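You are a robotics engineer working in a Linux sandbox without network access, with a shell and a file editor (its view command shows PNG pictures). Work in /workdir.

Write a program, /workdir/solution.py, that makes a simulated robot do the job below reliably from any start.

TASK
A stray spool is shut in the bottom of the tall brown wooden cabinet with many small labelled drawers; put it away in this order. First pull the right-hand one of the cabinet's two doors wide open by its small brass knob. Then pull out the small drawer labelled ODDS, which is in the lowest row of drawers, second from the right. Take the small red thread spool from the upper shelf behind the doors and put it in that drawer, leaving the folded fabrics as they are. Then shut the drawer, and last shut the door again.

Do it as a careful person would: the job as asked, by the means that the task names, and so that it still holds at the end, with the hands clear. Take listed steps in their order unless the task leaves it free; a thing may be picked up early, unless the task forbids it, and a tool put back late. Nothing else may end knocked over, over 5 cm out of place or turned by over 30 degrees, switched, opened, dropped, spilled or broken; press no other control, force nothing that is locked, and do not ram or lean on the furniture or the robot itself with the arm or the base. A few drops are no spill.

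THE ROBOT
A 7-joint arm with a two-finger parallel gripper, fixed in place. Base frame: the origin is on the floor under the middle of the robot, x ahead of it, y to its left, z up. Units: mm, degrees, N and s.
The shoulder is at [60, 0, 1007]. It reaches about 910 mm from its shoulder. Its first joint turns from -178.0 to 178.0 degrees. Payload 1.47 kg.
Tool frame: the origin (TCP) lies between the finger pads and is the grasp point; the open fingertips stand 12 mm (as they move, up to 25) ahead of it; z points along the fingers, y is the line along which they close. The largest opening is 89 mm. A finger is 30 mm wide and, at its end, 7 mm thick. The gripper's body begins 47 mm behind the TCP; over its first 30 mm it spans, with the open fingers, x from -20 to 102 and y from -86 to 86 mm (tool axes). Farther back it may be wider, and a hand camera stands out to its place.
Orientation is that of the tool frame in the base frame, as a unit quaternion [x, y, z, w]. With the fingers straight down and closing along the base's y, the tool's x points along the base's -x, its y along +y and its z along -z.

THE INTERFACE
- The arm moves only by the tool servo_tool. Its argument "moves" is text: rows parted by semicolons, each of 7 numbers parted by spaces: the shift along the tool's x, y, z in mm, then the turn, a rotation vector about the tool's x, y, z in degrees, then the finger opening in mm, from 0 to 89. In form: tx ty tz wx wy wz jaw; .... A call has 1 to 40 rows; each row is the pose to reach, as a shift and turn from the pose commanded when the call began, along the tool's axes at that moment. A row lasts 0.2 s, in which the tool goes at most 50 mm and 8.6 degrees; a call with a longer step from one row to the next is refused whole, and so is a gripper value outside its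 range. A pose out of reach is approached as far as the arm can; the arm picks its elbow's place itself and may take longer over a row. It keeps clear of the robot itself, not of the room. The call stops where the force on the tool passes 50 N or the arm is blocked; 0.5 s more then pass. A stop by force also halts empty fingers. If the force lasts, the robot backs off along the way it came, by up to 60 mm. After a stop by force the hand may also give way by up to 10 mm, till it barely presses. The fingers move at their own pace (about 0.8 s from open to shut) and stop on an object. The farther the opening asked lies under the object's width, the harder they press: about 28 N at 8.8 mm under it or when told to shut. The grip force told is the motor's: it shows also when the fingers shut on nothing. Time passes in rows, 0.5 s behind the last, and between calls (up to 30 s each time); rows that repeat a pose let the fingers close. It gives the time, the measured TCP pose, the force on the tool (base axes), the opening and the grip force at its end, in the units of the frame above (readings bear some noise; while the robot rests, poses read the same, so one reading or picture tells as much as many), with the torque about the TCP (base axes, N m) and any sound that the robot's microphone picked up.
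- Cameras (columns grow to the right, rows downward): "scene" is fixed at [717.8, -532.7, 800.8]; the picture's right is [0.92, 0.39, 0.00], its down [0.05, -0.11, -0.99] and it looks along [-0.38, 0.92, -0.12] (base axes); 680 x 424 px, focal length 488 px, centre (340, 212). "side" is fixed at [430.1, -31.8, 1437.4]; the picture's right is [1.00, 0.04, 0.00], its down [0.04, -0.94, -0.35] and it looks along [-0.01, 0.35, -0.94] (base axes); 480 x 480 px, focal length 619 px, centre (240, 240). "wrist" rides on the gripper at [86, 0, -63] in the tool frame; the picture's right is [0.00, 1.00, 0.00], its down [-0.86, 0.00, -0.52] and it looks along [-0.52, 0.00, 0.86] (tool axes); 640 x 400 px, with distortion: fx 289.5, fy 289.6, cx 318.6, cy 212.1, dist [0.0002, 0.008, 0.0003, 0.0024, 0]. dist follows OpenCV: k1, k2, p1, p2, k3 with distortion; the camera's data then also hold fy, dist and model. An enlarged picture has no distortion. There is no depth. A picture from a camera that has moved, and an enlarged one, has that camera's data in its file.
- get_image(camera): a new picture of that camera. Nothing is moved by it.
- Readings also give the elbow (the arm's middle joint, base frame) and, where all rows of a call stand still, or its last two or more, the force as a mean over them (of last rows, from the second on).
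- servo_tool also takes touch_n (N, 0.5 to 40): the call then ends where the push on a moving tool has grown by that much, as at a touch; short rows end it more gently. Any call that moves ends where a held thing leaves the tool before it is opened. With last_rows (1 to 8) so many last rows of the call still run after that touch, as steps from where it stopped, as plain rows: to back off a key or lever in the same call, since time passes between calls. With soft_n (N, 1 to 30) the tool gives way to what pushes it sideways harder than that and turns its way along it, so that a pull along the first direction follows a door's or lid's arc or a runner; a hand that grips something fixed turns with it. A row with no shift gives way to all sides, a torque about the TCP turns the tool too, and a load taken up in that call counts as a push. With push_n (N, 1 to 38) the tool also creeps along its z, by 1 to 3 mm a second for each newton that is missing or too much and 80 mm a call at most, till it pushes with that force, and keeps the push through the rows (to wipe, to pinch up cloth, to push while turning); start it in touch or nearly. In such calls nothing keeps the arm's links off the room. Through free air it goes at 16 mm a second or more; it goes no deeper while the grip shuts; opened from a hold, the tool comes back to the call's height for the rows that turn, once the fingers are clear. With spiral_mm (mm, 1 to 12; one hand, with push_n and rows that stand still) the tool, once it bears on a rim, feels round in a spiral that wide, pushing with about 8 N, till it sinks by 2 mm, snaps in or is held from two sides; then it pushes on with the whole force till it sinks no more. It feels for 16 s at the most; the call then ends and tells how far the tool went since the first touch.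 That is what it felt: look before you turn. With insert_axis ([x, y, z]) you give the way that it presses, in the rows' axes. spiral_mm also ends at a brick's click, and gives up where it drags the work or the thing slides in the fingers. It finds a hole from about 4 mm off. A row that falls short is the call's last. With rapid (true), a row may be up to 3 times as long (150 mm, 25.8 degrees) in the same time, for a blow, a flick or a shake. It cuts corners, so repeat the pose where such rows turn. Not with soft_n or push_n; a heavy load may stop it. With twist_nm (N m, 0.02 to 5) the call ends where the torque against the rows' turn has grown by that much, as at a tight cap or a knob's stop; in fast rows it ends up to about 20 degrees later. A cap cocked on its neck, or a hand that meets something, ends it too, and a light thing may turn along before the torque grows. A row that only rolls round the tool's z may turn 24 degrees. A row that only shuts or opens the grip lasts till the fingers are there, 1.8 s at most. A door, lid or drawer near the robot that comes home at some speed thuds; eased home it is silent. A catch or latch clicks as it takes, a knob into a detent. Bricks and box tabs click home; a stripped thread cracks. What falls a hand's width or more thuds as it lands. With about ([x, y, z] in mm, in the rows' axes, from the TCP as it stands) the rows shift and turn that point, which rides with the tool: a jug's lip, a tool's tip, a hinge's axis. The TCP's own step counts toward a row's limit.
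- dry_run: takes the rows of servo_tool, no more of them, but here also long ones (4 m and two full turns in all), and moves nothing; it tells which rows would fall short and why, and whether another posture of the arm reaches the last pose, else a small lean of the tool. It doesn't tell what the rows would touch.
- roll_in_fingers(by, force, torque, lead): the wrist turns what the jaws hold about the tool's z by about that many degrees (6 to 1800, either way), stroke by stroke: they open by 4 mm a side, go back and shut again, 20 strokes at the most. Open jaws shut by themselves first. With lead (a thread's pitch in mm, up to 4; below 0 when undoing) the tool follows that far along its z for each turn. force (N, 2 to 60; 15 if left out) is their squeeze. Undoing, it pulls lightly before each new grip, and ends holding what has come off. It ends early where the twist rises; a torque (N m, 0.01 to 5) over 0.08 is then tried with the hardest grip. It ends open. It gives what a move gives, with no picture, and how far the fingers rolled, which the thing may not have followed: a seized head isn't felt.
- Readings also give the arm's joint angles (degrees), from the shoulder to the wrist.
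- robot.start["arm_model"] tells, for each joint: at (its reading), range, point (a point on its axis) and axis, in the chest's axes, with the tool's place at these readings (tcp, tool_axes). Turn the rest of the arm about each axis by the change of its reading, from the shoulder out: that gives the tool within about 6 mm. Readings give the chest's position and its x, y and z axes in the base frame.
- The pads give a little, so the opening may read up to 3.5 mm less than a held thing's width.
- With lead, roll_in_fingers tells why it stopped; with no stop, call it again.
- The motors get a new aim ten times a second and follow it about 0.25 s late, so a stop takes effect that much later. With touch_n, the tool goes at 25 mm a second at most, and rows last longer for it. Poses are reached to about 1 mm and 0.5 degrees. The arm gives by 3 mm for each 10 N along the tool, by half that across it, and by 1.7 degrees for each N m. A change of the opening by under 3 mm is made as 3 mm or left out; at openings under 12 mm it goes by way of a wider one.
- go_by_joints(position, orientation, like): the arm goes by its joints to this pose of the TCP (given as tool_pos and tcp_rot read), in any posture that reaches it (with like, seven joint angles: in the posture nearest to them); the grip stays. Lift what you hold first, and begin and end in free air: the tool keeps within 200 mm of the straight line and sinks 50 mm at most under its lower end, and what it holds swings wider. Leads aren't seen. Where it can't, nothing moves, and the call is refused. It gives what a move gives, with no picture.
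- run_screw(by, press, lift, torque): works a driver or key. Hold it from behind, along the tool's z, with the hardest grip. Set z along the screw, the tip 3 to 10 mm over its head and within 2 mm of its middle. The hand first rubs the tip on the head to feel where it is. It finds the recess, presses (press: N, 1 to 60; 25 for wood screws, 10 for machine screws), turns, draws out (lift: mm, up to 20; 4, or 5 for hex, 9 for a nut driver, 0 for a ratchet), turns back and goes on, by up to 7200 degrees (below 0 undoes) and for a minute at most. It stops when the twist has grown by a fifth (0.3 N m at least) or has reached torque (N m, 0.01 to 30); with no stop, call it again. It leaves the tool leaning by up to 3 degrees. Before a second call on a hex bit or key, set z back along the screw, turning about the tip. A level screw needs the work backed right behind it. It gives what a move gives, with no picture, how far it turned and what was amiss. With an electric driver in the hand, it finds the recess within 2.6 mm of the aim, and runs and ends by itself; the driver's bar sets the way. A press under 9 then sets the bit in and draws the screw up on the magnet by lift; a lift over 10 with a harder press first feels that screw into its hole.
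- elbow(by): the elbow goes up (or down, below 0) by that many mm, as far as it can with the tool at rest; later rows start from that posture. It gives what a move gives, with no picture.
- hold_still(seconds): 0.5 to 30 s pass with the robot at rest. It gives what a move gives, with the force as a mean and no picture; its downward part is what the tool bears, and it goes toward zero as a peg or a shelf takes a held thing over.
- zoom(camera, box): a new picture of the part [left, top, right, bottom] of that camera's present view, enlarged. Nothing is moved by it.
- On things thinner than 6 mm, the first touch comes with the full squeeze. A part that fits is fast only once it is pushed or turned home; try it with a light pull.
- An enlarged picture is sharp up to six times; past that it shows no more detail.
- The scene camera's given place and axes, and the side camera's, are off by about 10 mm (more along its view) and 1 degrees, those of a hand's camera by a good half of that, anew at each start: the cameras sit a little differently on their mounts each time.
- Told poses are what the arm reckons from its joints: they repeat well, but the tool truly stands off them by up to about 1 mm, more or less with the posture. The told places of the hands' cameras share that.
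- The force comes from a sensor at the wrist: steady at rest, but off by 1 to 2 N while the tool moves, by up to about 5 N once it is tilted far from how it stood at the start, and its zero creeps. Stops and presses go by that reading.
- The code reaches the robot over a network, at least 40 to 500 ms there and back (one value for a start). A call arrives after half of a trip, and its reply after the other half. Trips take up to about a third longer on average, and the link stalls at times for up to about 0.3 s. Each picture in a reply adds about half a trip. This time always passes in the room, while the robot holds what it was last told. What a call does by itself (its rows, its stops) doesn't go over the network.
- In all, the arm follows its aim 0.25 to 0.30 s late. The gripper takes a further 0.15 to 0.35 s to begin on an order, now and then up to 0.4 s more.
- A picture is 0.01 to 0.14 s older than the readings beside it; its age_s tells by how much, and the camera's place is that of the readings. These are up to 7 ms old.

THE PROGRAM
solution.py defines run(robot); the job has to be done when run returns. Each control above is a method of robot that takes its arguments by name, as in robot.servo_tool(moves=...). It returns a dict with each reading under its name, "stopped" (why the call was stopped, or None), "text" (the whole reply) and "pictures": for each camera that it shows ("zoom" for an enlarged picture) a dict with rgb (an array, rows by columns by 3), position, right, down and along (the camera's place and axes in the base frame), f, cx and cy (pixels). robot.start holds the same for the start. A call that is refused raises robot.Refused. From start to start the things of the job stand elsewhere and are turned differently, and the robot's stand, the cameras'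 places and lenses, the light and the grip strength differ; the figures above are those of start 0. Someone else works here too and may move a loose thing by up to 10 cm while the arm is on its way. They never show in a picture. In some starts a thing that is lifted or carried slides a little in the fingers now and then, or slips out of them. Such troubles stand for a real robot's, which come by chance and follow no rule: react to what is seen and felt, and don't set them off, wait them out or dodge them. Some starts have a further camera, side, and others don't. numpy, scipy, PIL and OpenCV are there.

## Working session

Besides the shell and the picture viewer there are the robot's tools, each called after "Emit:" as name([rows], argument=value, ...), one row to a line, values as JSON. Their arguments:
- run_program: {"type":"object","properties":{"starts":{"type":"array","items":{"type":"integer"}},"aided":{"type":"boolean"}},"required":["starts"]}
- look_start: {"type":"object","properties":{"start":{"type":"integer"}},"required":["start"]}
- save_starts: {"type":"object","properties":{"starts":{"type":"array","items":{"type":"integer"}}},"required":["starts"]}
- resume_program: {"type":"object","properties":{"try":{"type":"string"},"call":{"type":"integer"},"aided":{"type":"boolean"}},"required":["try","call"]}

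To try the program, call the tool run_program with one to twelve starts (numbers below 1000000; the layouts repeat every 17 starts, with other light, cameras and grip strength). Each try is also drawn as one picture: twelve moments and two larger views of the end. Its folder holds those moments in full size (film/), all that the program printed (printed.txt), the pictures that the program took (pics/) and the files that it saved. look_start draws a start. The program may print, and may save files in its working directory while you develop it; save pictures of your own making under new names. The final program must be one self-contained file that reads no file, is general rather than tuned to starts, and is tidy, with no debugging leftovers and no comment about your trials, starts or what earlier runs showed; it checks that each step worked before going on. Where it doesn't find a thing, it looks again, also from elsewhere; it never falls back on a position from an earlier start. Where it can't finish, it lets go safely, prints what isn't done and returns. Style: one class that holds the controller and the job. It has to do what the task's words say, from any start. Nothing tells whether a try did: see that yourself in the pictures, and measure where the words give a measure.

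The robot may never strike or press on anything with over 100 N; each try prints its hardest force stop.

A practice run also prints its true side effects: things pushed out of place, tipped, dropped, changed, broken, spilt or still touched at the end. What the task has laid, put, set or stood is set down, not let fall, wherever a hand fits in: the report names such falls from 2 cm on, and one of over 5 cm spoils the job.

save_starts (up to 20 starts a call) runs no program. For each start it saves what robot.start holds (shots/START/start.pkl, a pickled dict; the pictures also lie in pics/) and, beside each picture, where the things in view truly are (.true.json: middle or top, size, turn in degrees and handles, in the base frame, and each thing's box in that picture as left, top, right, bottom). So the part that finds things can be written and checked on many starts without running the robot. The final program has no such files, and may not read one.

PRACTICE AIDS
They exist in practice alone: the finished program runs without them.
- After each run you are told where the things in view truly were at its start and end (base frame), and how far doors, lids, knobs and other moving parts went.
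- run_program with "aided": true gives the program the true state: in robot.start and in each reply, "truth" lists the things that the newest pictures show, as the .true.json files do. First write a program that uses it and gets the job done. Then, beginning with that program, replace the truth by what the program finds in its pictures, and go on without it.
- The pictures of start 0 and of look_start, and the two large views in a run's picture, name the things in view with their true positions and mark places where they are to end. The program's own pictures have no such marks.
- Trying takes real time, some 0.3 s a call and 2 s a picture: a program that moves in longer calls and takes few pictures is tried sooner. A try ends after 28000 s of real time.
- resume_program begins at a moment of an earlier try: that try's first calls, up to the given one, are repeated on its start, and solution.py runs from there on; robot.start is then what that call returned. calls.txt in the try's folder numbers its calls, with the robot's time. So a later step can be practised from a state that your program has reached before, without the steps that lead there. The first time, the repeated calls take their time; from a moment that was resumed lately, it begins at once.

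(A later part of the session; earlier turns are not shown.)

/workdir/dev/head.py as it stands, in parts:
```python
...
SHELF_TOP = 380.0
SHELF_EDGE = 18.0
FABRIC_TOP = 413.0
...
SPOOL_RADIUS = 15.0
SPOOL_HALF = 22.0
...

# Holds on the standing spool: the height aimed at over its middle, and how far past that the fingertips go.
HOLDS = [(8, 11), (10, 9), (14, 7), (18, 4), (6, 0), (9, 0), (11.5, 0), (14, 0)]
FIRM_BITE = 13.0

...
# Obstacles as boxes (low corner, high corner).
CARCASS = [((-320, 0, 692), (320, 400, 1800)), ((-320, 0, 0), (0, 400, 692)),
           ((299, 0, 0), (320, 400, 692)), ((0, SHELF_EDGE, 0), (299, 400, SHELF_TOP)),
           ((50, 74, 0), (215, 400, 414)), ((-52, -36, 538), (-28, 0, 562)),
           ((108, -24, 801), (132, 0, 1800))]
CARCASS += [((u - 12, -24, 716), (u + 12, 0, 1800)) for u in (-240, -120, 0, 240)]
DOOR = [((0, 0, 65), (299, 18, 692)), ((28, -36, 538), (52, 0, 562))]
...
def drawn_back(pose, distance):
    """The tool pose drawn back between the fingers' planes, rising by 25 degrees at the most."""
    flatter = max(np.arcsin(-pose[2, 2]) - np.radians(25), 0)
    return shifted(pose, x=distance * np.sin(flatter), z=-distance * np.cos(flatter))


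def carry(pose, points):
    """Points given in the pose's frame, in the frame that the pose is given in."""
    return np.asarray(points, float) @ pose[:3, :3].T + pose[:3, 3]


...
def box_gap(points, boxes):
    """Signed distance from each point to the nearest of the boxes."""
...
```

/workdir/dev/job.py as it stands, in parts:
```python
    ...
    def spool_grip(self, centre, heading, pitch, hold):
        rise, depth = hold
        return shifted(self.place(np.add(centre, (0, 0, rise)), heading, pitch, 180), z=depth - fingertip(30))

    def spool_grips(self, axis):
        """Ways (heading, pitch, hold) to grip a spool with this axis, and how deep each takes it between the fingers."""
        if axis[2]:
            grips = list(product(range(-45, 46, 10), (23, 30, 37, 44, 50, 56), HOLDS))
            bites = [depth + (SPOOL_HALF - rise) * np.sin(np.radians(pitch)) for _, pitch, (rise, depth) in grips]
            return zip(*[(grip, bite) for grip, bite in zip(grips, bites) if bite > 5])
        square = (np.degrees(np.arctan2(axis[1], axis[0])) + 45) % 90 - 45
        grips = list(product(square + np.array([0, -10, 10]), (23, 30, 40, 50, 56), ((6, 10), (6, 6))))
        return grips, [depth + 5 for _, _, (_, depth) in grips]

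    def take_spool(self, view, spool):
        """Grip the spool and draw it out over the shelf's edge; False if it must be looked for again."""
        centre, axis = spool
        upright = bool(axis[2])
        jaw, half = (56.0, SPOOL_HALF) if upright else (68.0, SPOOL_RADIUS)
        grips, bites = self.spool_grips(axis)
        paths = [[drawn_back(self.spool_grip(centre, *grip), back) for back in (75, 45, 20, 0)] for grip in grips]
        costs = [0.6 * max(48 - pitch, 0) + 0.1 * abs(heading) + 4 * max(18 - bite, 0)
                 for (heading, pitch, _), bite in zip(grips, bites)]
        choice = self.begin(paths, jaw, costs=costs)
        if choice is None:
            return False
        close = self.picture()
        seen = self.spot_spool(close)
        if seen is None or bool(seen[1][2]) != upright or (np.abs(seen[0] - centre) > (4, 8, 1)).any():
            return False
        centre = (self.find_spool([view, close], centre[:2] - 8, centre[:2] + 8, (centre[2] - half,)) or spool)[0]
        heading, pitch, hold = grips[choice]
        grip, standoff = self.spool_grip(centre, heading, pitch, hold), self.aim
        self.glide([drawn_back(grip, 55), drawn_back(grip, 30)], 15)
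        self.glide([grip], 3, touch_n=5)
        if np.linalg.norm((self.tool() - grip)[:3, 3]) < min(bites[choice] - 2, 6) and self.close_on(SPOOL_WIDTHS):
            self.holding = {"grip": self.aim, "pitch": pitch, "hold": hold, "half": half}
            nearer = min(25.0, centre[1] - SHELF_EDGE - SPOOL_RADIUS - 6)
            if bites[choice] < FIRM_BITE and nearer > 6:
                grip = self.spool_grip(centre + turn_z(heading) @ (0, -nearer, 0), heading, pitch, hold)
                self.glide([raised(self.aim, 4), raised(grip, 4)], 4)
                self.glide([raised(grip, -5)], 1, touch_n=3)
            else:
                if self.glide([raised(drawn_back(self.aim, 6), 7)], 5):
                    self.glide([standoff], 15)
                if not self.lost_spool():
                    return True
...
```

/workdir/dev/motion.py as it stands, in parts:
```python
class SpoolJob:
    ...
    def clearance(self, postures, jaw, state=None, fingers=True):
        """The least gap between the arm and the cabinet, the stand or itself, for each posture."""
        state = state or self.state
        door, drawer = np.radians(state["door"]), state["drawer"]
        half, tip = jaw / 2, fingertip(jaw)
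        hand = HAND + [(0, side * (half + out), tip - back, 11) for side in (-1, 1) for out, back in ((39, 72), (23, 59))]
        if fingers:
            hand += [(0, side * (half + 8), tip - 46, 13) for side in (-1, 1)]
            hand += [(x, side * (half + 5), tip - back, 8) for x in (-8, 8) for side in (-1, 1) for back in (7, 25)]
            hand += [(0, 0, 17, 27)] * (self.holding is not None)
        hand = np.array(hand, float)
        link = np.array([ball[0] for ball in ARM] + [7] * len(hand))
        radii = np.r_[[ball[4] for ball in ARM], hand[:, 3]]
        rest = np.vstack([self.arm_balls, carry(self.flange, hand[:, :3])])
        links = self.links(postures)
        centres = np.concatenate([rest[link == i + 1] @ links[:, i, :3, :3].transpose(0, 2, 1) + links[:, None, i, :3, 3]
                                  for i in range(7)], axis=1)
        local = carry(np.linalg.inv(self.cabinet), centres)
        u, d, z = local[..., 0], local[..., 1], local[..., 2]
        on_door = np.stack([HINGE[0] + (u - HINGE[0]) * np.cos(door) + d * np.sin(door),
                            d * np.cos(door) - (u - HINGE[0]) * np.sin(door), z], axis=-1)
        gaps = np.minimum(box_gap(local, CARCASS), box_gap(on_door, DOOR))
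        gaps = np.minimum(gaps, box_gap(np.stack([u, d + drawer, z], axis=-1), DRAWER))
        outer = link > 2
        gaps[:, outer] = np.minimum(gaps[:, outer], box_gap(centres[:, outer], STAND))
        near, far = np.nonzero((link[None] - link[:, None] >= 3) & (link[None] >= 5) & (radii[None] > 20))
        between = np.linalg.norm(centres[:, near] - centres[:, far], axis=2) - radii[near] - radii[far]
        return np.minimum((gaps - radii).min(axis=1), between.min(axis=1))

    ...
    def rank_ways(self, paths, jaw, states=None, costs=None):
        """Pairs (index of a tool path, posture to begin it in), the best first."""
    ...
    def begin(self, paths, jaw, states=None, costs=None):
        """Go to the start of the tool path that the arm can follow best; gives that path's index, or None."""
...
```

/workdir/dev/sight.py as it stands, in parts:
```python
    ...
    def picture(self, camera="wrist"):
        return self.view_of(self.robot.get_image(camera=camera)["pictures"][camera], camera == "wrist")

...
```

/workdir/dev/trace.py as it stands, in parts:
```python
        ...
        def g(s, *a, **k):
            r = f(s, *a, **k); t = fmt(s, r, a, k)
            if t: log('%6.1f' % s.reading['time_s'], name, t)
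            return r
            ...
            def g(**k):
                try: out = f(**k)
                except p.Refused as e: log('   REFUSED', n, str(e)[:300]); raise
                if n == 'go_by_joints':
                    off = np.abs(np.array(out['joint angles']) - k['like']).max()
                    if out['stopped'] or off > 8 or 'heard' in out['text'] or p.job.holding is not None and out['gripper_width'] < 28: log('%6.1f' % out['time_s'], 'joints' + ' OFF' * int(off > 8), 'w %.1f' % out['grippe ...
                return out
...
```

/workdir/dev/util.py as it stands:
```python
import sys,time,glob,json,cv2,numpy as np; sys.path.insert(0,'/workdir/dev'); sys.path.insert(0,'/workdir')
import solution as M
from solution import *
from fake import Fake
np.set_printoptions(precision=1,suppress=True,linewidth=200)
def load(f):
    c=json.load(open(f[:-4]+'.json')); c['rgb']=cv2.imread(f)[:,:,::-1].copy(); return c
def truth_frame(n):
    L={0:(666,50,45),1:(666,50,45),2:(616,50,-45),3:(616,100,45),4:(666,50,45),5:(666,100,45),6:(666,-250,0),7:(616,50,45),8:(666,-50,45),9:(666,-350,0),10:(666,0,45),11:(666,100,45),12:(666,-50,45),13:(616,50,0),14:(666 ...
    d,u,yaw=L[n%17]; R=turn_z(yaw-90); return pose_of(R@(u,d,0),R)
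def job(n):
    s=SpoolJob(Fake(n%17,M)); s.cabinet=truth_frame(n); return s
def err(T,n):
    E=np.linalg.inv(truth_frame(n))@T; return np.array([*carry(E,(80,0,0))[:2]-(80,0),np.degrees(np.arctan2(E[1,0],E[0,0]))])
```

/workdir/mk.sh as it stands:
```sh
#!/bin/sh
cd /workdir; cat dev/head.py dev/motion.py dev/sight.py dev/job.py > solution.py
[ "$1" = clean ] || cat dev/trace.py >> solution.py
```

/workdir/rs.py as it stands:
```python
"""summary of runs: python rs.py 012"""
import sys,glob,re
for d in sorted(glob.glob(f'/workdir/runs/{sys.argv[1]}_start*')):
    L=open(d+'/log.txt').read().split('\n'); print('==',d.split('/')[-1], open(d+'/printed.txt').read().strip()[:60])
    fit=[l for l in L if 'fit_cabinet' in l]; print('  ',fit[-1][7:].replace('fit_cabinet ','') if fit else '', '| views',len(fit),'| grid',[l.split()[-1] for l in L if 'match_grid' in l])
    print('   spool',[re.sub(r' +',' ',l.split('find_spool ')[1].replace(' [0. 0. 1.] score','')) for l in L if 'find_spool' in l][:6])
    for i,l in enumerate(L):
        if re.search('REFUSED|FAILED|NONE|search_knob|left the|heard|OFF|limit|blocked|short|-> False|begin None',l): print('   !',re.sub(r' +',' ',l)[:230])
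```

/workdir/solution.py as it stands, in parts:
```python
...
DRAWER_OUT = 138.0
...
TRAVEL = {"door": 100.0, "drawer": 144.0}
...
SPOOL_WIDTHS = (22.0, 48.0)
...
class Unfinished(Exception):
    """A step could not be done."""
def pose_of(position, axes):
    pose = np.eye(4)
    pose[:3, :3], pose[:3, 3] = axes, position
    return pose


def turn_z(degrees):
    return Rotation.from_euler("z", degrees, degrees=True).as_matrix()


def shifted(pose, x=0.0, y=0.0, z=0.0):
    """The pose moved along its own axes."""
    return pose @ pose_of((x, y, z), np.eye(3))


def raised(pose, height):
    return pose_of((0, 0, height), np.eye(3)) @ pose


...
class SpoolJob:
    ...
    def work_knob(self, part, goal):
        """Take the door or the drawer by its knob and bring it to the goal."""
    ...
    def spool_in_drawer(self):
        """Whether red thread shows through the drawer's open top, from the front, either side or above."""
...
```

```bash
cd /workdir; sed -i "s/|OFF|/|/" rs.py && python rs.py 019 | grep -v " joints OFF" | cut -c1-200; for d in runs/019_start*; do grep -A1 "carry via" $d/log.txt | sed -e 's/.*predicted/pred/' -e 's/.*glide pos.* w /   got w /' | tr '\n' ' '; echo; done
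```

```text
== 019_start100 The spool is in the drawer ODDS; the drawer and the door are
   24 0.35 mount [ 1.4 -2.7 -3.3  0.5  0.1 -0.6] cab [434.96, 507.1, -45.45] | views 5 | grid ['17.9', '6.2']
   spool ['[146.6 56. 402. ] 0.89', '[145.6 56. 402. ] 0.87', '[146.2 56. 402. ] 0.86']
== 019_start101 The spool is in the drawer ODDS; the drawer and the door are
   22 0.09 mount [ 0.4 -2.8  9.3 -0.5  0.   0.3] cab [506.22, 435.29, -44.69] | views 5 | grid ['9.6', '6.2']
   spool ['[124.6 43. 402. ] 0.94', '[125. 41.4 402. ] 0.91', '[125. 42.4 402. ] 0.90']
== 019_start102 The spool is in the drawer ODDS; the drawer and the door are
   25 0.27 mount [-0.7 -6.7 -7.2 -0.6  0.1  0.3] cab [505.79, 434.93, -45.09] | views 5 | grid ['9.0', '6.7']
   spool ['[114. 60.4 402. ] 0.88', '[113.6 60.6 402. ] 0.93', '[113.6 60.4 402. ] 0.90']
   !  170.0 glide pos [119.6 -34.5 736.7] h-0 p35 F [-0.7 -0.3 -2. ] w 20.0 q [35, 37, -4, 116, 155, 30, 16] gap 23 stopped in row 18: the force on the tool changed by as much ['heard: thud']
== 019_start103 The spool is in the drawer ODDS; the drawer and the door are
   23 0.20 mount [ -0.8  -3.7 -11.1   0.3  -0.5  -0.6] cab [505.45, 436.24, -44.99] | views 5 | grid ['14.9', '5.7']
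   spool ['[146.6 60.2 402. ] 0.86', '[146. 60. 402.] 0.89', '[146.2 60.2 402. ] 0.87']
== 019_start104 The spool is in the drawer ODDS; the drawer and the door are
   25 0.32 mount [-1.  -9.2  3.9  0.1  0.2  0.2] cab [399.18, -470.97, -135.23] | views 5 | grid ['13.9', '6.7']
   spool ['[111.4 49.4 402. ] 0.86', '[ 19.6 61.2 402. ] 0.94', '[ 20.4 60. 402. ] 0.88', '[ 19.4 58.2 402. ] 0.83', '[ 19.8 59. 402. ] 0.82', '[ 31. 42.4 402. ] 0.90']
   !  119.7 take_spool -> False
   !  159.2 take_spool -> False
== 019_start105 The spool is in the drawer ODDS; the drawer and the door are
   23 0.16 mount [ 1.6 -8.9 -3.7  0.2  0.1 -0.3] cab [505.65, 364.25, -45.07] | views 5 | grid ['16.0', '7.3']
   spool ['[111. 43.6 402. ] 0.87', '[110.4 43.8 402. ] 0.92', '[110.6 43.6 402. ] 0.89']
   !  204.4 glide pos [120.1 -36.1 736.7] h0 p35 F [ 1. -1. 1.7] w 20.1 q [-2, 36, 23, 122, 150, 28, 0] gap 25 stopped in row 17: the force on the tool changed by as much ['heard: thud']
== 019_start106 The spool is in the drawer ODDS; the drawer and the door are
   21 0.11 mount [ 0.8  2.2 -5.1 -0.2  0.2  0.4] cab [506.33, 435.27, -45.28] | views 5 | grid ['6.1', '5.1']
   spool ['[135.4 42. 402. ] 0.86', '[135. 42.6 402. ] 0.94', '[135. 42.2 402. ] 0.90']
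   !  182.8 glide pos [119.6 -35.9 736.2] h-0 p35 F [ 1.1 -0.3 0.7] w 20.0 q [82, 54, -51, 121, 152, 47, 54] gap 24 stopped in row 14: the force on the tool changed by as much ['heard: thud']
== 019_start107 The spool is in the drawer ODDS; the drawer and the door are
   22 0.14 mount [ 0.5  2.5  4.2 -0.1 -0.1 -0.1] cab [541.49, 400.17, -44.88] | views 5 | grid ['16.4', '5.9']
   spool ['[149.4 60.8 402. ] 0.87', '[148.6 60.8 402. ] 0.91', '[148.8 60.8 402. ] 0.88', '[148. 39.6 402. ] 0.89', '[147.6 38.6 402. ] 0.91', '[147.6 39.2 402. ] 0.89']
   !  129.7 take_spool -> False
   !  207.3 glide pos [120.5 -35.9 736.9] h-0 p35 F [ 1.1 -0.4 0.4] w 20.0 q [2, 42, 24, 110, 151, 22, -1] gap 25 stopped in row 15: the force on the tool changed by as much ['heard: thud']
== 019_start108 The spool is in the drawer ODDS; the drawer and the door are
   23 0.19 mount [-1.7 -1.6 -1.6 -0.  -0.  -0.4] cab [665.62, 249.72, -90.36] | views 5 | grid ['17.0', '6.8']
   spool ['[129. 43. 402.] 0.87', '[128.4 41. 402. ] 0.94', '[128.6 42. 402. ] 0.89']
== 019_start109 The spool is in the drawer ODDS; the drawer and the door are
   25 0.85 mount [ 3.3 -5.9 -6.3  0.2 -0.1  0.5] cab [469.91, 399.73, -44.89] | views 5 | grid ['10.3', '7.0']
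   spool ['[131. 41. 402.] 0.88', '[130. 40.4 402. ] 0.90', '[130.4 40.6 402. ] 0.88']
== 019_start110 The spool is in the drawer ODDS; the drawer and the door are
   23 0.13 mount [ 3.9 -2.5  1.2  0.   0.1 -0.3] cab [434.51, 506.31, -45.07] | views 5 | grid ['18.3', '4.2']
   spool ['[129.6 73.4 402. ] 0.89', '[129.4 72.2 402. ] 0.84', '[129.6 72.4 402. ] 0.85']
== 019_start111 The spool is in the drawer ODDS; the drawer and the door are
   24 0.44 mount [ 7.6  0.  -8.9 -0.4  0.1  0.3] cab [664.84, 350.27, -89.86] | views 5 | grid ['12.7', '5.8']
   spool ['[130. 41. 402.] 0.84', '[129.6 34.2 402. ] 0.82', '[129.6 41. 402. ] 0.82']
pred [-10.  69.  89. 110.  85. -67.  61.] gap 17    got w 30.0 q [-10, 66, 87, 110, 88, -64, 61] gap 42   
pred [ 25.  14.   8. 130.  26.   9. 143.] gap 16    got w 30.7 q [23, 14, 10, 130, 26, 10, 141] gap 42   
pred [ 22.  14.  10. 131.  23.   9. 145.] gap 11    got w 29.7 q [24, 14, 9, 130, 23, 10, 145] gap 39   
pred [-20.  65.  85. 104.  95. -58.  43.] gap 13    got w 30.8 q [-20, 65, 86, 104, 94, -59, 43] gap 42   
pred [-53.  12. -14. 131.  50.  17. 112.] gap 10    got w 30.4 q [-50, 12, -17, 131, 52, 16, 112] gap 41   
pred [ -7.  11.  33. 137.  26.   9. 134.] gap 14    got w 29.6 q [-13, 11, 38, 137, 22, 9, 137] gap 42   
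pred [ 14.  15.  19. 131.  14.   8. 152.] gap 13    got w 29.6 q [14, 14, 18, 132, 16, 8, 151] gap 44   
pred [ 53.  19. -26. 123.  52.  19. 118.] gap 14    got w 30.5 q [55, 18, -27, 124, 54, 19, 117] gap 44   
pred [  45.   13.  -30.  135.  -10.    7. -154.] gap 12    got w 30.8 q [41, 12, -28, 135, -13, 7, -151] gap 43   
pred [ 14.   8.  19. 140.  33.   7. 135.] gap 17    got w 30.8 q [13, 8, 20, 139, 33, 7, 135] gap 40   
pred [-10.  67.  88. 110.  87. -65.  60.] gap 14    got w 29.9 q [-10, 68, 89, 110, 86, -66, 60] gap 42   
pred [  26.   17.   -3.  124.  -38.   16. -121.] gap 17    got w 29.7 q [21, 18, 2, 123, -41, 17, -119] gap 39   
```

```bash
cd /workdir && ./mk.sh clean && nproc && cat > dev/t_map.py <<'EOF'
exec(open('/workdir/dev/util.py').read())
from multiprocessing import Pool
US=list(range(10,251,30)); DS=[35,50,65,80,95,110,125]
def one(a):
    n,u,d,axis=a
    s=job(n); s.state={'door':96.,'drawer':138.}
    up=bool(axis[2]); centre=np.array([u,d,402. if up else 395.])
    grips,bites=s.spool_grips(np.array(axis))
    paths=[[drawn_back(s.spool_grip(centre,*g),b) for b in (75,45,20,0)] for g in grips]
    costs=[0.6*max(48-p,0)+0.1*abs(h)+4*max(18-b,0) for (h,p,_),b in zip(grips,bites)]
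    w=s.rank_ways(paths,56. if up else 68.,costs=costs)
    return '%3.0f'%bites[w[0][0]] if w else '  .'
if __name__=='__main__':
    axis=eval(sys.argv[1]); out={}
    with Pool(int(sys.argv[2])) as P:
        for n in map(int,sys.argv[3:]):
            r=P.map(one,[(n,u,d,axis) for d in DS for u in US]); out[n]=[''.join(r[i*len(US):(i+1)*len(US)]) for i in range(len(DS))]
    print('   ',' | '.join(('L%d'%n).ljust(3*len(US)) for n in out))
    for i,d in enumerate(DS): print('%3d'%d,' | '.join(out[n][i] for n in out))
EOF
time OMP_NUM_THREADS=1 python dev/t_map.py "(0,0,1)" $(nproc) 5 0 10 15 9 2
```

```text
2
    L5                          | L0                          | L10                         | L15                         | L9                          | L2                         
 35  18 18 18 18 18 18 12  6  . |  18 18 18 18 18 18 18 12  5 |  18 18 18 18 22 22 18 18 14 |  18 18 18 18 22 22 22 18 14 |   .  6 13 18 18 16 16 18 10 |  18 18 18 18 22 22 22 18 14
 50   8  8 16 18 12 10  .  .  . |   8 18 18 18 18 18 12  8  . |   8 18 18 18 18 18 18 12  5 |   8 18 18 18 18 22 18 18  6 |   .  .  6 12 18 16 16 18  . |  18 18 18 18 22 22 18  7  .
 65   .  5 10 12  6  .  .  .  . |   .  6 11 18 12 10  6  .  . |   .  8 18 18 18 18 12  6  . |   . 11 18 18 18 18 18 12  . |   .  .  .  6  6 15 16 10  . |   . 18 15 22 18 22 12  6  .
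 80   .  .  .  .  .  .  .  .  . |   .  .  6  6  .  .  .  .  . |   .  . 11 11  6  6  .  .  . |   .  .  6 10 10  8  6  .  . |   .  .  .  .  .  6  5  5  . |   .  6 15 22 18  6  .  .  .
 95   .  .  .  .  .  .  .  .  . |   .  .  .  .  .  .  .  .  . |   .  .  .  .  .  .  .  .  . |   .  .  .  .  .  .  .  .  . |   .  .  .  .  .  .  .  .  . |   .  . 11 18  6  .  .  .  .
110   .  .  .  .  .  .  .  .  . |   .  .  .  .  .  .  .  .  . |   .  .  .  .  .  .  .  .  . |   .  .  .  .  .  .  .  .  . |   .  .  .  .  .  .  .  .  . |   .  .  .  8  .  .  .  .  .
125   .  .  .  .  .  .  .  .  . |   .  .  .  .  .  .  .  .  . |   .  .  .  .  .  .  .  .  . |   .  .  .  .  .  .  .  .  . |   .  .  .  .  .  .  .  .  . |   .  .  .  .  .  .  .  .  .
real	3m37.233s
user	7m2.181s
sys	0m3.947s
```

```bash
cd /workdir && python - <<'EOF'
def sub(f,a,b):
    t=open(f).read(); assert t.count(a)==1,(f,a,t.count(a)); open(f,'w').write(t.replace(a,b))
sub('dev/head.py','''CARCASS = [((-320, 0, 692), (320, 400, 1800)), ((-320, 0, 0), (0, 400, 692)),
           ((299, 0, 0), (320, 400, 692)), ((0, SHELF_EDGE, 0), (299, 400, SHELF_TOP)),
           ((50, 74, 0), (215, 400, 414)), ((-52, -36, 538), (-28, 0, 562)),
           ((108, -24, 801), (132, 0, 1800))]
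''','''JAMBS = [((-320, 0, 0), (0, 18, 692)), ((299, 0, 0), (320, 400, 692))]
CARCASS = JAMBS + [((-320, 0, 692), (320, 400, 1800)), ((-320, SHELF_EDGE, 0), (299, 400, SHELF_TOP)),
                   ((-320, 74, 0), (230, 400, FABRIC_TOP)), ((-52, -36, 538), (-28, 0, 562)),
                   ((108, -24, 801), (132, 0, 1800))]
''')
sub('dev/job.py','''    def spool_grips(self, axis):
        """Ways (heading, pitch, hold) to grip a spool with this axis, and how deep each takes it between the fingers."""
        if axis[2]:
            grips = list(product(range(-45, 46, 10), (23, 30, 37, 44, 50, 56), HOLDS))
            bites = [depth + (SPOOL_HALF - rise) * np.sin(np.radians(pitch)) for _, pitch, (rise, depth) in grips]
            return zip(*[(grip, bite) for grip, bite in zip(grips, bites) if bite > 5])
        square = (np.degrees(np.arctan2(axis[1], axis[0])) + 45) % 90 - 45
        grips = list(product(square + np.array([0, -10, 10]), (23, 30, 40, 50, 56), ((6, 10), (6, 6))))
        return grips, [depth + 5 for _, _, (_, depth) in grips]
''','''    def spool_grips(self, centre, axis, jaw):
        """Grips (heading, pitch, hold) on the spool that keep the fingers off the jambs.

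        Each comes with its bite, which is how deep it takes the spool between the fingers, and its way in.
        """
        if axis[2]:
            grips = product(range(-55, 66, 10), (23, 30, 37, 44, 50, 56), HOLDS)
        else:
            square = (np.degrees(np.arctan2(axis[1], axis[0])) + 45) % 90 - 45
            grips = product(square + np.array([0, -10, 10]), (23, 30, 40, 50, 56), LYING_HOLDS)
        fingers = list(product((-15, 15), (-jaw / 2 - 11, jaw / 2 + 11), range(-30, 26, 11)))
        ways = []
        for heading, pitch, (rise, depth) in grips:
            bite = depth + ((SPOOL_HALF - rise) * np.sin(np.radians(pitch)) if axis[2] else 5)
            grip = self.spool_grip(centre, heading, pitch, (rise, depth))
            path = [drawn_back(grip, back) for back in (75, 45, 20, 0)]
            swept = np.array([carry(pose, fingers) for pose in np.linalg.inv(self.cabinet) @ path])
            if bite > 5 and box_gap(swept, JAMBS).min() > 2:
                ways.append(((heading, pitch, (rise, depth)), bite, path))
        return ways
''')
sub('dev/job.py','''        jaw, half = (56.0, SPOOL_HALF) if upright else (68.0, SPOOL_RADIUS)
        grips, bites = self.spool_grips(axis)
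        paths = [[drawn_back(self.spool_grip(centre, *grip), back) for back in (75, 45, 20, 0)] for grip in grips]
        costs = [0.6 * max(48 - pitch, 0) + 0.1 * abs(heading) + 4 * max(18 - bite, 0)
                 for (heading, pitch, _), bite in zip(grips, bites)]
        choice = self.begin(paths, jaw, costs=costs)
        if choice is None:
            return False
''','''        jaw, half = (50.0, SPOOL_HALF) if upright else (64.0, SPOOL_RADIUS)
        ways = self.spool_grips(centre, axis, jaw)
        costs = [0.6 * max(48 - pitch, 0) + 0.1 * abs(heading) + 4 * max(18 - bite, 0)
                 for (heading, pitch, _), bite, _ in ways]
        choice = self.begin([path for _, _, path in ways], jaw, costs=costs) if ways else None
        if choice is None:
            return False
''')
sub('dev/job.py','''        heading, pitch, hold = grips[choice]
''','''        (heading, pitch, hold), bite, _ = ways[choice]
''')
sub('dev/job.py','min(bites[choice] - 2, 6)','min(bite - 2, 6)')
sub('dev/job.py','bites[choice] < FIRM_BITE','bite < FIRM_BITE')
sub('dev/head.py','''# Holds on the standing spool: the height''','''# Holds on the spool: the height''')
sub('dev/head.py','''FIRM_BITE = 13.0''','''LYING_HOLDS = [(6, 10), (6, 6)]
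FIRM_BITE = 13.0''')
sub('dev/t_map.py','''    grips,bites=s.spool_grips(np.array(axis))
    paths=[[drawn_back(s.spool_grip(centre,*g),b) for b in (75,45,20,0)] for g in grips]
''','''    W=s.spool_grips(centre,np.array(axis),50. if up else 64.)
    if not W: return '  x'
    grips,bites,paths=zip(*W)
''')
sub('dev/t_map.py',"56. if up else 68.,costs","50. if up else 64.,costs")
sub('dev/t_map.py',"US=list(range(10,251,30)); DS=[35,50,65,80,95,110,125]","import os\nUS=eval(os.environ.get('US','[10,25,40,70]')); DS=eval(os.environ.get('DS','[35,50,65,80]'))")
EOF
./mk.sh clean; time OMP_NUM_THREADS=1 python dev/t_map.py "(0,0,1)" 2 0 10 13 2 3; for a in "(1,0,0)" "(0,1,0)" "(.707,.707,0)"; do US="[70,110,150,190]" DS="[35,50,65]" OMP_NUM_THREADS=1 python dev/t_map.py "$a" 2 5 0 15 9 2; done
```

```text
    L0           | L10          | L13          | L2           | L3          
 35   x  . 18 18 |   x  . 18 22 |   x  . 16 22 |   x  . 18 22 |   x  . 16 22
 50   x 11 18 18 |   x 11 18 18 |   x 14 22 18 |   x 18 18 18 |   x 17 16 18
 65   .  5  6 18 |   .  5 11 18 |   8  6 16 22 |   .  8 18 18 |   6 14 11 22
 80   .  .  .  6 |   .  .  . 11 |   .  6 10 22 |   .  8  6 22 |   .  8  9 22
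    L5           | L0           | L15          | L9           | L2          
 35  15 15 11  . |  15 15 15 15 |  15 15 15 15 |   . 15 15 15 |  15 15 15 15
 50  11 11  .  . |  11 15 11  . |  15 15 15 15 |   .  . 15 15 |  15 15 15 11
 65   .  .  .  . |  11  .  .  . |  11 15 11 11 |   .  .  . 11 |  15 15 15  .
    L5           | L0           | L15          | L9           | L2          
 35  15 15 11  . |  15 15 15 15 |  15 15 15 15 |   . 15 15 15 |  15 15 15 15
 50  11 11  .  . |  11 15 11  . |  15 15 15 15 |   .  . 15 15 |  15 15 15 11
 65   .  .  .  . |  11  .  .  . |  11 15 11 11 |   .  .  . 11 |  15 15 15  .
    L5           | L0           | L15          | L9           | L2          
 35   x  . 11  . |   x  . 15 11 |   x  . 15 15 |   x  .  .  . |   x  . 15 15
 50   .  .  .  . |   .  . 11  . |   .  .  .  . |   .  .  .  . |   .  . 15 11
 65   .  .  .  . |   .  .  .  . |   .  .  .  . |   .  .  .  . |   .  . 11  .
real	0m31.462s
user	0m54.377s
sys	0m1.083s
```

```bash
cd /workdir && python - <<'EOF'
def sub(f,a,b):
    t=open(f).read(); assert t.count(a)==1,(f,a,t.count(a)); open(f,'w').write(t.replace(a,b))
t=open('dev/job.py').read()
a=t.index('    def spool_grips('); b=t.index('        close = self.picture()')
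t=t[:a]+'''    def spool_grips(self, centre, axis, jaw):
        """Grips on the spool that keep the fingers off the jambs; the bite is how deep they take it between them."""
        fingers = list(product((-15, 15), (-jaw / 2 - 10, jaw / 2 + 10), range(-10, 26, 7)))
        bearing = np.degrees(np.arctan2(axis[1], axis[0]))
        grips = []
        for heading, pitch, (rise, depth) in product(range(-55, 66, 10), (23, 30, 37, 44, 50, 56), HOLDS if axis[2] else LYING_HOLDS):
            bite = depth + ((SPOOL_HALF - rise) * np.sin(np.radians(pitch)) if axis[2] else 5)
            askew = 0 if axis[2] else abs((heading - bearing + 45) % 90 - 45)
            path = [drawn_back(self.spool_grip(centre, heading, pitch, (rise, depth)), back) for back in (75, 45, 20, 0)]
            swept = np.array([carry(pose, fingers) for pose in np.linalg.inv(self.cabinet) @ path])
            if bite > 5 and askew <= 35 and box_gap(swept, JAMBS).min() > 2:
                cost = 0.6 * max(48 - pitch, 0) + 0.1 * abs(heading) + 4 * max(18 - bite, 0) + askew
                grips.append({"heading": heading, "pitch": pitch, "hold": (rise, depth), "bite": bite, "path": path, "cost": cost})
        return grips

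    def take_spool(self, view, spool):
        """Grip the spool and draw it out over the shelf's edge; False if it must be looked for again."""
        centre, axis = spool
        upright = bool(axis[2])
        half = SPOOL_HALF if upright else SPOOL_RADIUS
        for jaw in (50.0, 39.0) if upright else (66.0,):
            grips = self.spool_grips(centre, axis, jaw)
            choice = self.begin([grip["path"] for grip in grips], jaw, costs=[grip["cost"] for grip in grips]) if grips else None
            if choice is not None:
                break
        else:
            return False
'''+t[b:]
open('dev/job.py','w').write(t)
sub('dev/job.py','''        (heading, pitch, hold), bite, _ = ways[choice]
''','''        heading, pitch, hold, bite = (grips[choice][key] for key in ("heading", "pitch", "hold", "bite"))
''')
sub('dev/head.py','LYING_HOLDS = [(6, 10), (6, 6)]','LYING_HOLDS = [(6, 10), (6, 6), (5, 2)]')
sub('dev/motion.py','''        if fingers:
            hand += [(0, side * (half + 8), tip - 46, 13) for side in (-1, 1)]
''','''        hand += [(0, side * (half + 8), tip - 46, 13) for side in (-1, 1)]
        if fingers:
''')
t=open('dev/t_map.py').read()
a=t.index('    W=s.spool_grips'); b=t.index("if __name__")
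t=t[:a]+'''    for jaw in (50.,39.) if up else (66.,):
        W=s.spool_grips(centre,np.array(axis),jaw)
        w=W and s.rank_ways([g['path'] for g in W],jaw,costs=[g['cost'] for g in W])
        if w: return '%2.0f'%W[w[0][0]]['bite']+('n' if jaw==39 else ' ')
    return ' . '
'''+t[b:]
open('dev/t_map.py','w').write(t)
EOF
./mk.sh clean; time US="[15,22,30,40,70]" OMP_NUM_THREADS=1 python dev/t_map.py "(0,0,1)" 2 0 10 13 2 3; for a in "(1,0,0)" "(.707,.707,0)"; do US="[70,110,150,190]" DS="[35,50,65]" OMP_NUM_THREADS=1 python dev/t_map.py "$a" 2 5 0 15 9 2; done
```

```text
    L0              | L10             | L13             | L2              | L3             
 35  .  . 18n18 18  |  .  . 19n19 18  |  .  . 19n19 18  |  .  . 18n18 18  |  .  . 19n19 18 
 50  6n 9 11 18 18  |  6n 9 11 18 18  | 16n11 16 22 18  | 11n11 18 18 18  |  8n17 17 18 18 
 65  .  5  5  8 15  |  .  5  5 15 15  |  8  6  6 18 18  | 10  8 18 15 18  | 10 19 16 18 18 
 80  .  .  .  .  6  |  .  .  .  6n 8  |  6n 6  6  8 22  |  .  .  6  6 11  |  .  5  5  6 18 
    L5           | L0           | L15          | L9           | L2          
 35 15 15 11  .  | 15 15 15 15  | 15 15 15 15  |  7 15 15 15  | 15 15 15 15 
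 50 11 11  .  .  | 11 15 11  .  | 11 15 11 15  |  .  7 15 15  | 15 15 15 11 
 65  .  .  .  .  |  7  7  .  .  | 11 11 11 11  |  .  .  7  7  | 15 15 11  7 
    L5           | L0           | L15          | L9           | L2          
 35 15 15 11  .  | 15 15 15 11  | 15 15 15 15  |  7 15 11 15  | 15 15 15 15 
 50 15  7  .  .  | 15 15 11  .  | 15 15 15 11  |  .  7 11 11  | 15 15 15 11 
 65  .  .  .  .  | 11  7  .  .  |  7 15 11 11  |  .  .  7  .  | 11 15 15  . 
real	0m48.103s
user	1m31.074s
sys	0m1.651s
```

```bash
cd /workdir && cat > dev/diag.py <<'EOF'


def _diag(modes):
    def log(*a): print(*a, file=open('log.txt', 'a'))
    J = SpoolJob; n = {}
    def count(k): n[k] = n.get(k, 0) + 1; return n[k]
    if 'blind' in modes:
        rv = J.rough_views
        def rough(s):
            skip = 2 * len(s.robot.start['pictures'])
            for i, v in enumerate(rv(s)):
                if i >= skip: yield v
        J.rough_views = rough
    if 'knobslip' in modes:
        lk = J.lead_knob
        def lead(s, part, goal, pitch):
            if count(('lead', part, goal)) == 1:
                mid = 0.45 * TRAVEL[part]; lk(s, part, mid, pitch); s.state[part] = mid + 0.12 * TRAVEL[part]; log('DIAG let go of', part, 'at', mid); return False
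            return lk(s, part, goal, pitch)
        J.lead_knob = lead
    if 'lying' in modes:
        co = J.close_on
        def close(s, widths):
            r = co(s, widths)
            if r and widths == SPOOL_WIDTHS and count('lying') == 1:
                home = s.aim; up = raised(home, 12)
                s.glide([up, up @ pose_of((0, 0, 0), turn_z(-75))], 5); s.glide([s.aim] * 4, jaw=75.0); s.glide([shifted(s.aim, z=-40), shifted(up, z=-40)], 15); log('DIAG tipped the spool'); return False
            return r
        J.close_on = close
        gl = J.glide
        def glide(s, poses, *a, **k): return gl(s, poses, *a, **k)
    if 'letgo' in modes:
        cu = J.carry_up
        def carry_up(s, *a, **k): cu(s, *a, **k); raise Unfinished('DIAG')
        J.carry_up = carry_up
    if 'reopen' in modes:
        sc = J.stand_clear
        def stand(s):
            s.work_knob('drawer', DRAWER_OUT); log('DIAG reopened:', s.spool_in_drawer()); s.work_knob('drawer', 0.0); sc(s)
        J.stand_clear = stand
EOF
./mk.sh && cat dev/diag.py >> solution.py && echo "_diag(['blind','knobslip','lying','reopen'])" >> solution.py
```

```text
(no output)
```

Emit:
run_program(starts=[2,3,9])

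```text
start 2: the program ran to its end; ended at 503 s after 281 calls; force stops 0; side effects: none; picture: runs/020_start2/film.png
truly, at the start (base frame, mm): button cabinet right door middle [300.0, -583.0, 381.0], turned to 0.0 degrees (shut 0.0, open 100.0); odds drawer middle [371.0, -611.0, 728.0], slid to 0.0 (shut 0.0, open 144.0); snaps drawer middle [286.0, -696.0, 898.0], slid to 0.0 (shut 0.0, open 144.0); tabs drawer middle [286.0, -696.0, 813.0], slid to 0.0 (shut 0.0, open 144.0); cream large button drawer middle [286.0, -696.0, 983.0], slid to 0.0 (shut 0.0, open 144.0); thimbles drawer middle [371.0, -611.0, 898.0], slid to 0.0 (shut 0.0, open 144.0); tapes drawer middle [371.0, -611.0, 813.0], slid to 0.0 (shut 0.0, open 144.0); mends drawer middle [286.0, -696.0, 728.0], slid to 0.0 (shut 0.0, open 144.0); beige large button drawer middle [371.0, -611.0, 983.0], slid to 0.0 (shut 0.0, open 144.0); teal large button drawer middle [286.0, -696.0, 1068.0], slid to 0.0 (shut 0.0, open 144.0); green large button drawer middle [371.0, -611.0, 1068.0], slid to 0.0 (shut 0.0, open 144.0)
truly, at the end (base frame, mm): button cabinet right door middle [300.0, -583.0, 381.0], turned to 0.0 degrees (shut 0.0, open 100.0); odds drawer middle [370.0, -611.0, 728.0], slid to 0.7 (shut 0.0, open 144.0); chalk drawer middle [456.0, -526.0, 813.0], slid to 0.0 (shut 0.0, open 144.0); black large button drawer middle [456.0, -526.0, 898.0], slid to 0.0 (shut 0.0, open 144.0); tapes drawer middle [371.0, -611.0, 813.0], slid to 0.0 (shut 0.0, open 144.0); thimbles drawer middle [371.0, -611.0, 898.0], slid to 0.0 (shut 0.0, open 144.0); spares drawer middle [456.0, -526.0, 728.0], slid to 0.0 (shut 0.0, open 144.0); brown large button drawer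 middle [456.0, -526.0, 983.0], slid to 0.0 (shut 0.0, open 144.0); blanks drawer middle [540.0, -441.0, 813.0], slid to 0.0 (shut 0.0, open 144.0); grey large button drawer middle [540.0, -441.0, 898.0], slid to 0.0 (shut 0.0, open 144.0); beige large button drawer middle [371.0, -611.0, 983.0], slid to 0.0 (shut 0.0, open 144.0); spools drawer middle [540.0, -441.0, 728.0], slid to 0.0 (shut 0.0, open 144.0); purple large button drawer middle [540.0, -441.0, 983.0], slid to 0.0 (shut 0.0, open 144.0); yellow large button drawer middle [456.0, -526.0, 1068.0], slid to 0.0 (shut 0.0, open 144.0); tabs drawer middle [286.0, -696.0, 813.0], slid to 0.0 (shut 0.0, open 144.0); snaps drawer middle [286.0, -696.0, 898.0], slid to 0.0 (shut 0.0, open 144.0)
truly, parts that move: button cabinet right door turns from 0 (shut) to 100 (open) degrees: 0 at the start, 0 to 96 on the way, 0 at the end; odds drawer slides from 0 (shut) to 144 (open) mm: 0 at the start, 0 to 138.2 on the way, 0.7 at the end; snaps drawer slides from 0 (shut) to 144 (open) mm: 0 at the start, 0 to 0 on the way, 0 at the end; tabs drawer slides from 0 (shut) to 144 (open) mm: 0 at the start, 0 to 0 on the way, 0 at the end; cream large button drawer slides from 0 (shut) to 144 (open) mm: 0 at the start, 0 to 0 on the way, 0 at the end; thimbles drawer slides from 0 (shut) to 144 (open) mm: 0 at the start, 0 to 0 on the way, 0 at the end; tapes drawer slides from 0 (shut) to 144 (open) mm: 0 at the start, 0 to 0 on the way, 0 at the end; mends drawer slides from 0 (shut) to 144 (open) mm: 0 at the start, 0 to 0 on the way, 0 at the end
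The spool is in the drawer ODDS; the drawer and the door are shut.

start 3: the program ran to its end; ended at 440 s after 304 calls; force stops 0; side effects: none; picture: runs/020_start3/film.png
truly, at the start (base frame, mm): button cabinet right door middle [618.0, 265.0, 381.0], turned to 0.0 degrees (shut 0.0, open 100.0); odds drawer middle [646.0, 336.0, 728.0], slid to 0.0 (shut 0.0, open 144.0); thimbles drawer middle [646.0, 336.0, 898.0], slid to 0.0 (shut 0.0, open 144.0); tapes drawer middle [646.0, 336.0, 813.0], slid to 0.0 (shut 0.0, open 144.0); black large button drawer middle [561.0, 420.0, 898.0], slid to 0.0 (shut 0.0, open 144.0); chalk drawer middle [561.0, 420.0, 813.0], slid to 0.0 (shut 0.0, open 144.0); beige large button drawer middle [646.0, 336.0, 983.0], slid to 0.0 (shut 0.0, open 144.0); brown large button drawer middle [561.0, 420.0, 983.0], slid to 0.0 (shut 0.0, open 144.0); snaps drawer middle [731.0, 251.0, 898.0], slid to 0.0 (shut 0.0, open 144.0); spares drawer middle [561.0, 420.0, 728.0], slid to 0.0 (shut 0.0, open 144.0); tabs drawer middle [731.0, 251.0, 813.0], slid to 0.0 (shut 0.0, open 144.0); cream large button drawer middle [731.0, 251.0, 983.0], slid to 0.0 (shut 0.0, open 144.0); green large button drawer middle [646.0, 336.0, 1068.0], slid to 0.0 (shut 0.0, open 144.0); grey large button drawer middle [477.0, 505.0, 898.0], slid to 0.0 (shut 0.0, open 144.0); yellow large button drawer middle [561.0, 420.0, 1068.0], slid to 0.0 (shut 0.0, open 144.0); blanks drawer middle [477.0, 505.0, 813.0], slid to 0.0 (shut 0.0, open 144.0)
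truly, at the end (base frame, mm): button cabinet right door middle [618.0, 265.0, 381.0], turned to -0.0 degrees (shut 0.0, open 100.0); odds drawer middle [646.0, 335.0, 728.0], slid to 0.1 (shut 0.0, open 144.0); chalk drawer middle [561.0, 420.0, 813.0], slid to 0.0 (shut 0.0, open 144.0); black large button drawer middle [561.0, 420.0, 898.0], slid to 0.0 (shut 0.0, open 144.0); tapes drawer middle [646.0, 336.0, 813.0], slid to 0.0 (shut 0.0, open 144.0); thimbles drawer middle [646.0, 336.0, 898.0], slid to 0.0 (shut 0.0, open 144.0); spares drawer middle [561.0, 420.0, 728.0], slid to 0.0 (shut 0.0, open 144.0); brown large button drawer middle [561.0, 420.0, 983.0], slid to 0.0 (shut 0.0, open 144.0); blanks drawer middle [477.0, 505.0, 813.0], slid to 0.0 (shut 0.0, open 144.0); grey large button drawer middle [477.0, 505.0, 898.0], slid to 0.0 (shut 0.0, open 144.0); beige large button drawer middle [646.0, 336.0, 983.0], slid to 0.0 (shut 0.0, open 144.0); spools drawer middle [477.0, 505.0, 728.0], slid to 0.0 (shut 0.0, open 144.0); purple large button drawer middle [477.0, 505.0, 983.0], slid to 0.0 (shut 0.0, open 144.0); yellow large button drawer middle [561.0, 420.0, 1068.0], slid to 0.0 (shut 0.0, open 144.0); tabs drawer middle [731.0, 251.0, 813.0], slid to 0.0 (shut 0.0, open 144.0); snaps drawer middle [731.0, 251.0, 898.0], slid to 0.0 (shut 0.0, open 144.0)
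truly, parts that move: button cabinet right door turns from 0 (shut) to 100 (open) degrees: 0 at the start, 0 to 95.3 on the way, -0 at the end; odds drawer slides from 0 (shut) to 144 (open) mm: 0 at the start, 0 to 137.4 on the way, 0.1 at the end; thimbles drawer slides from 0 (shut) to 144 (open) mm: 0 at the start, 0 to 0 on the way, 0 at the end; tapes drawer slides from 0 (shut) to 144 (open) mm: 0 at the start, 0 to 0 on the way, 0 at the end; black large button drawer slides from 0 (shut) to 144 (open) mm: 0 at the start, 0 to 0 on the way, 0 at the end; chalk drawer slides from 0 (shut) to 144 (open) mm: 0 at the start, 0 to 0 on the way, 0 at the end; beige large button drawer slides from 0 (shut) to 144 (open) mm: 0 at the start, 0 to 0 on the way, 0 at the end; brown large button drawer slides from 0 (shut) to 144 (open) mm: 0 at the start, 0 to 0 on the way, 0 at the end
The spool is in the drawer ODDS; the drawer and the door are shut.

start 9: the program ran to its end; ended at 434 s after 317 calls; force stops 0; side effects: none; picture: runs/020_start9/film.png
truly, at the start (base frame, mm): button cabinet right door middle [674.0, 200.0, 381.0], turned to 0.0 degrees (shut 0.0, open 100.0); odds drawer middle [744.0, 230.0, 728.0], slid to 0.0 (shut 0.0, open 144.0)
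truly, at the end (base frame, mm): button cabinet right door middle [674.0, 200.0, 381.0], turned to -0.0 degrees (shut 0.0, open 100.0); odds drawer middle [744.0, 230.0, 728.0], slid to 0.0 (shut 0.0, open 144.0); chalk drawer middle [744.0, 350.0, 813.0], slid to 0.0 (shut 0.0, open 144.0); black large button drawer middle [744.0, 350.0, 898.0], slid to 0.0 (shut 0.0, open 144.0); tapes drawer middle [744.0, 230.0, 813.0], slid to 0.0 (shut 0.0, open 144.0); thimbles drawer middle [744.0, 230.0, 898.0], slid to 0.0 (shut 0.0, open 144.0); spares drawer middle [744.0, 350.0, 728.0], slid to 0.0 (shut 0.0, open 144.0); brown large button drawer middle [744.0, 350.0, 983.0], slid to 0.0 (shut 0.0, open 144.0); blanks drawer middle [744.0, 470.0, 813.0], slid to 0.0 (shut 0.0, open 144.0); grey large button drawer middle [744.0, 470.0, 898.0], slid to 0.0 (shut 0.0, open 144.0); beige large button drawer middle [744.0, 230.0, 983.0], slid to 0.0 (shut 0.0, open 144.0); spools drawer middle [744.0, 470.0, 728.0], slid to 0.0 (shut 0.0, open 144.0); purple large button drawer middle [744.0, 470.0, 983.0], slid to 0.0 (shut 0.0, open 144.0); yellow large button drawer middle [744.0, 350.0, 1068.0], slid to 0.0 (shut 0.0, open 144.0); tabs drawer middle [744.0, 110.0, 813.0], slid to 0.0 (shut 0.0, open 144.0); snaps drawer middle [744.0, 110.0, 898.0], slid to 0.0 (shut 0.0, open 144.0)
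truly, parts that move: button cabinet right door turns from 0 (shut) to 100 (open) degrees: 0 at the start, 0 to 95.9 on the way, -0 at the end; odds drawer slides from 0 (shut) to 144 (open) mm: 0 at the start, 0 to 139.4 on the way, 0 at the end; brown large button drawer slides from 0 (shut) to 144 (open) mm: 0 at the start, 0 to 0 on the way, 0 at the end; yellow large button drawer slides from 0 (shut) to 144 (open) mm: 0 at the start, 0 to 0 on the way, 0 at the end; grey small button drawer slides from 0 (shut) to 144 (open) mm: 0 at the start, 0 to 0 on the way, 0 at the end; purple small button drawer slides from 0 (shut) to 144 (open) mm: 0 at the start, 0 to 0 on the way, 0 at the end; white small button drawer slides from 0 (shut) to 144 (open) mm: 0 at the start, 0 to 0 on the way, 0 at the end; blue small button drawer slides from 0 (shut) to 144 (open) mm: 0 at the start, 0 to 0 on the way, 0 at the end
The spool is in the drawer ODDS; the drawer and the door are shut.
```

```bash
cd /workdir && for s in 2 3 9; do echo == $s; grep -E "DIAG|match_grid|find_spool|take_spool|search_knob|spool_in_drawer|FAILED|REFUSED|NONE|heard|begin None|set_spool|survey" runs/020_start$s/log.txt | sed -e 's/ q \[.*\] gap//' -e 's/stopped in row.*\[/[/' | tr -s ' ' | cut -c1-110; done; grep -B8 "DIAG reopened" runs/020_start2/log.txt | head -0; grep -A16 "DIAG reopened" runs/020_start2/log.txt | cut -c1-200 | tail -n 9
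```

```text
== 2
 12.1 match_grid 4.3
 17.3 match_grid 8.4
 29.7 match_grid 7.3
 49.0 survey -> True
DIAG let go of door at 45.0
 82.2 search_knob -> None
DIAG let go of drawer at 64.8
 147.8 search_knob -> None
 179.9 find_spool [112.4 47.6 402. ] [0. 0. 1.] score 0.90
 200.5 find_spool [112. 46.6 402. ] [0. 0. 1.] score 0.92
 200.5 find_spool [112.4 47.6 402. ] [0. 0. 1.] score 0.90
DIAG tipped the spool
 227.7 take_spool -> False
 232.8 find_spool [127.4 57.6 402. ] [0. 0. 1.] score 0.90
 240.5 find_spool [127.6 56.6 402. ] [0. 0. 1.] score 0.91
 240.5 find_spool [127.4 57. 402. ] [0. 0. 1.] score 0.90
 252.9 take_spool -> True
 273.6 set_spool_down -> None
 291.1 spool_in_drawer -> True
DIAG let go of drawer at 64.8
 328.0 search_knob -> None
 352.5 glide pos [120.7 -36.3 736.6] h-0 p35 F [ 1.3 -1.4 -0.2] w 20.0 4 ['heard: thud']
DIAG let go of door at 45.0
 394.2 search_knob -> None
 458.8 spool_in_drawer -> True
DIAG reopened: True
== 3
 27.8 match_grid 13.0
 39.0 match_grid 5.5
 53.8 survey -> True
DIAG let go of door at 45.0
 85.7 search_knob -> None
DIAG let go of drawer at 64.8
 140.4 search_knob -> None
 163.6 find_spool [110.6 45. 402. ] [0. 0. 1.] score 0.86
 169.4 find_spool [110.4 45.4 402. ] [0. 0. 1.] score 0.90
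 169.4 find_spool [110.6 45.4 402. ] [0. 0. 1.] score 0.88
DIAG tipped the spool
 192.0 take_spool -> False
 196.4 find_spool [129.4 55.4 402. ] [0. 0. 1.] score 0.87
 202.4 find_spool [129.4 55.4 402. ] [0. 0. 1.] score 0.93
 202.4 find_spool [129.4 55.4 402. ] [0. 0. 1.] score 0.90
 212.7 take_spool -> True
 243.2 set_spool_down -> None
 255.9 spool_in_drawer -> True
DIAG let go of drawer at 64.8
 285.3 search_knob -> None
DIAG let go of door at 45.0
 348.1 search_knob -> None
 401.7 spool_in_drawer -> True
DIAG reopened: True
== 9
 23.7 match_grid 9.0
 35.3 match_grid 6.6
 59.8 survey -> True
DIAG let go of door at 45.0
 102.7 search_knob -> None
DIAG let go of drawer at 64.8
 157.2 search_knob -> None
 179.6 find_spool [129.6 42.6 402. ] [0. 0. 1.] score 0.89
 184.7 find_spool [129. 42.6 402. ] [0. 0. 1.] score 0.93
 184.7 find_spool [129.2 42.6 402. ] [0. 0. 1.] score 0.90
DIAG tipped the spool
 207.4 take_spool -> False
 209.8 find_spool [151.6 60.4 402. ] [0. 0. 1.] score 0.88
 217.3 find_spool [151. 60.6 402. ] [0. 0. 1.] score 0.92
 217.3 find_spool [151.2 60.4 402. ] [0. 0. 1.] score 0.89
 228.0 take_spool -> True
 245.8 set_spool_down -> None
 250.6 spool_in_drawer -> True
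 263.3 search_knob -> None
DIAG let go of drawer at 64.8
 285.7 search_knob -> None
DIAG let go of door at 45.0
 348.8 search_knob -> None
 402.9 spool_in_drawer -> True
DIAG reopened: True
 483.8 glide pos [120.6 -39.6 737.1] h-0 p35 F [ 3.7 -1.  -0.7] w 20.0 q [-91, 37, 19, 120, 142, 28, 8] gap 7  
 488.6 glide pos [120.7 -34.6 737.3] h-0 p35 F [ 2.4 -1.1 -0.6] w 20.0 q [-90, 37, 19, 119, 142, 27, 8] gap 3 stopped in row 19: the force on the tool changed by as much  
 488.6 lead_knob -> True
 490.6 glide pos [119.3 -34.8 738.3] h0 p35 F [ 0.7 -0.4 -0.8] w 50.4 q [-90, 37, 19, 119, 141, 27, 8] gap 26  
 492.4 glide pos [119.3 -79.9 769.2] h0 p35 F [ 0.8 -0.5 -0.9] w 50.4 q [-95, 27, 20, 130, 137, 30, 12] gap 67  
 492.4 knob_state drawer 0.0 score 0.083 (believed 0.0)
 492.4 work_knob -> None
 502.3 begin 0 pos [  19.9 -199.2  850.1] h0 p58 F [ 0.6 -0.4 -1. ] w 50.4 q [-85, -13, 31, 158, 85, 11, 90] gap 86   fk 0.8
 502.3 knob_state drawer 0.36 score 0.080 (believed 0.0)
```

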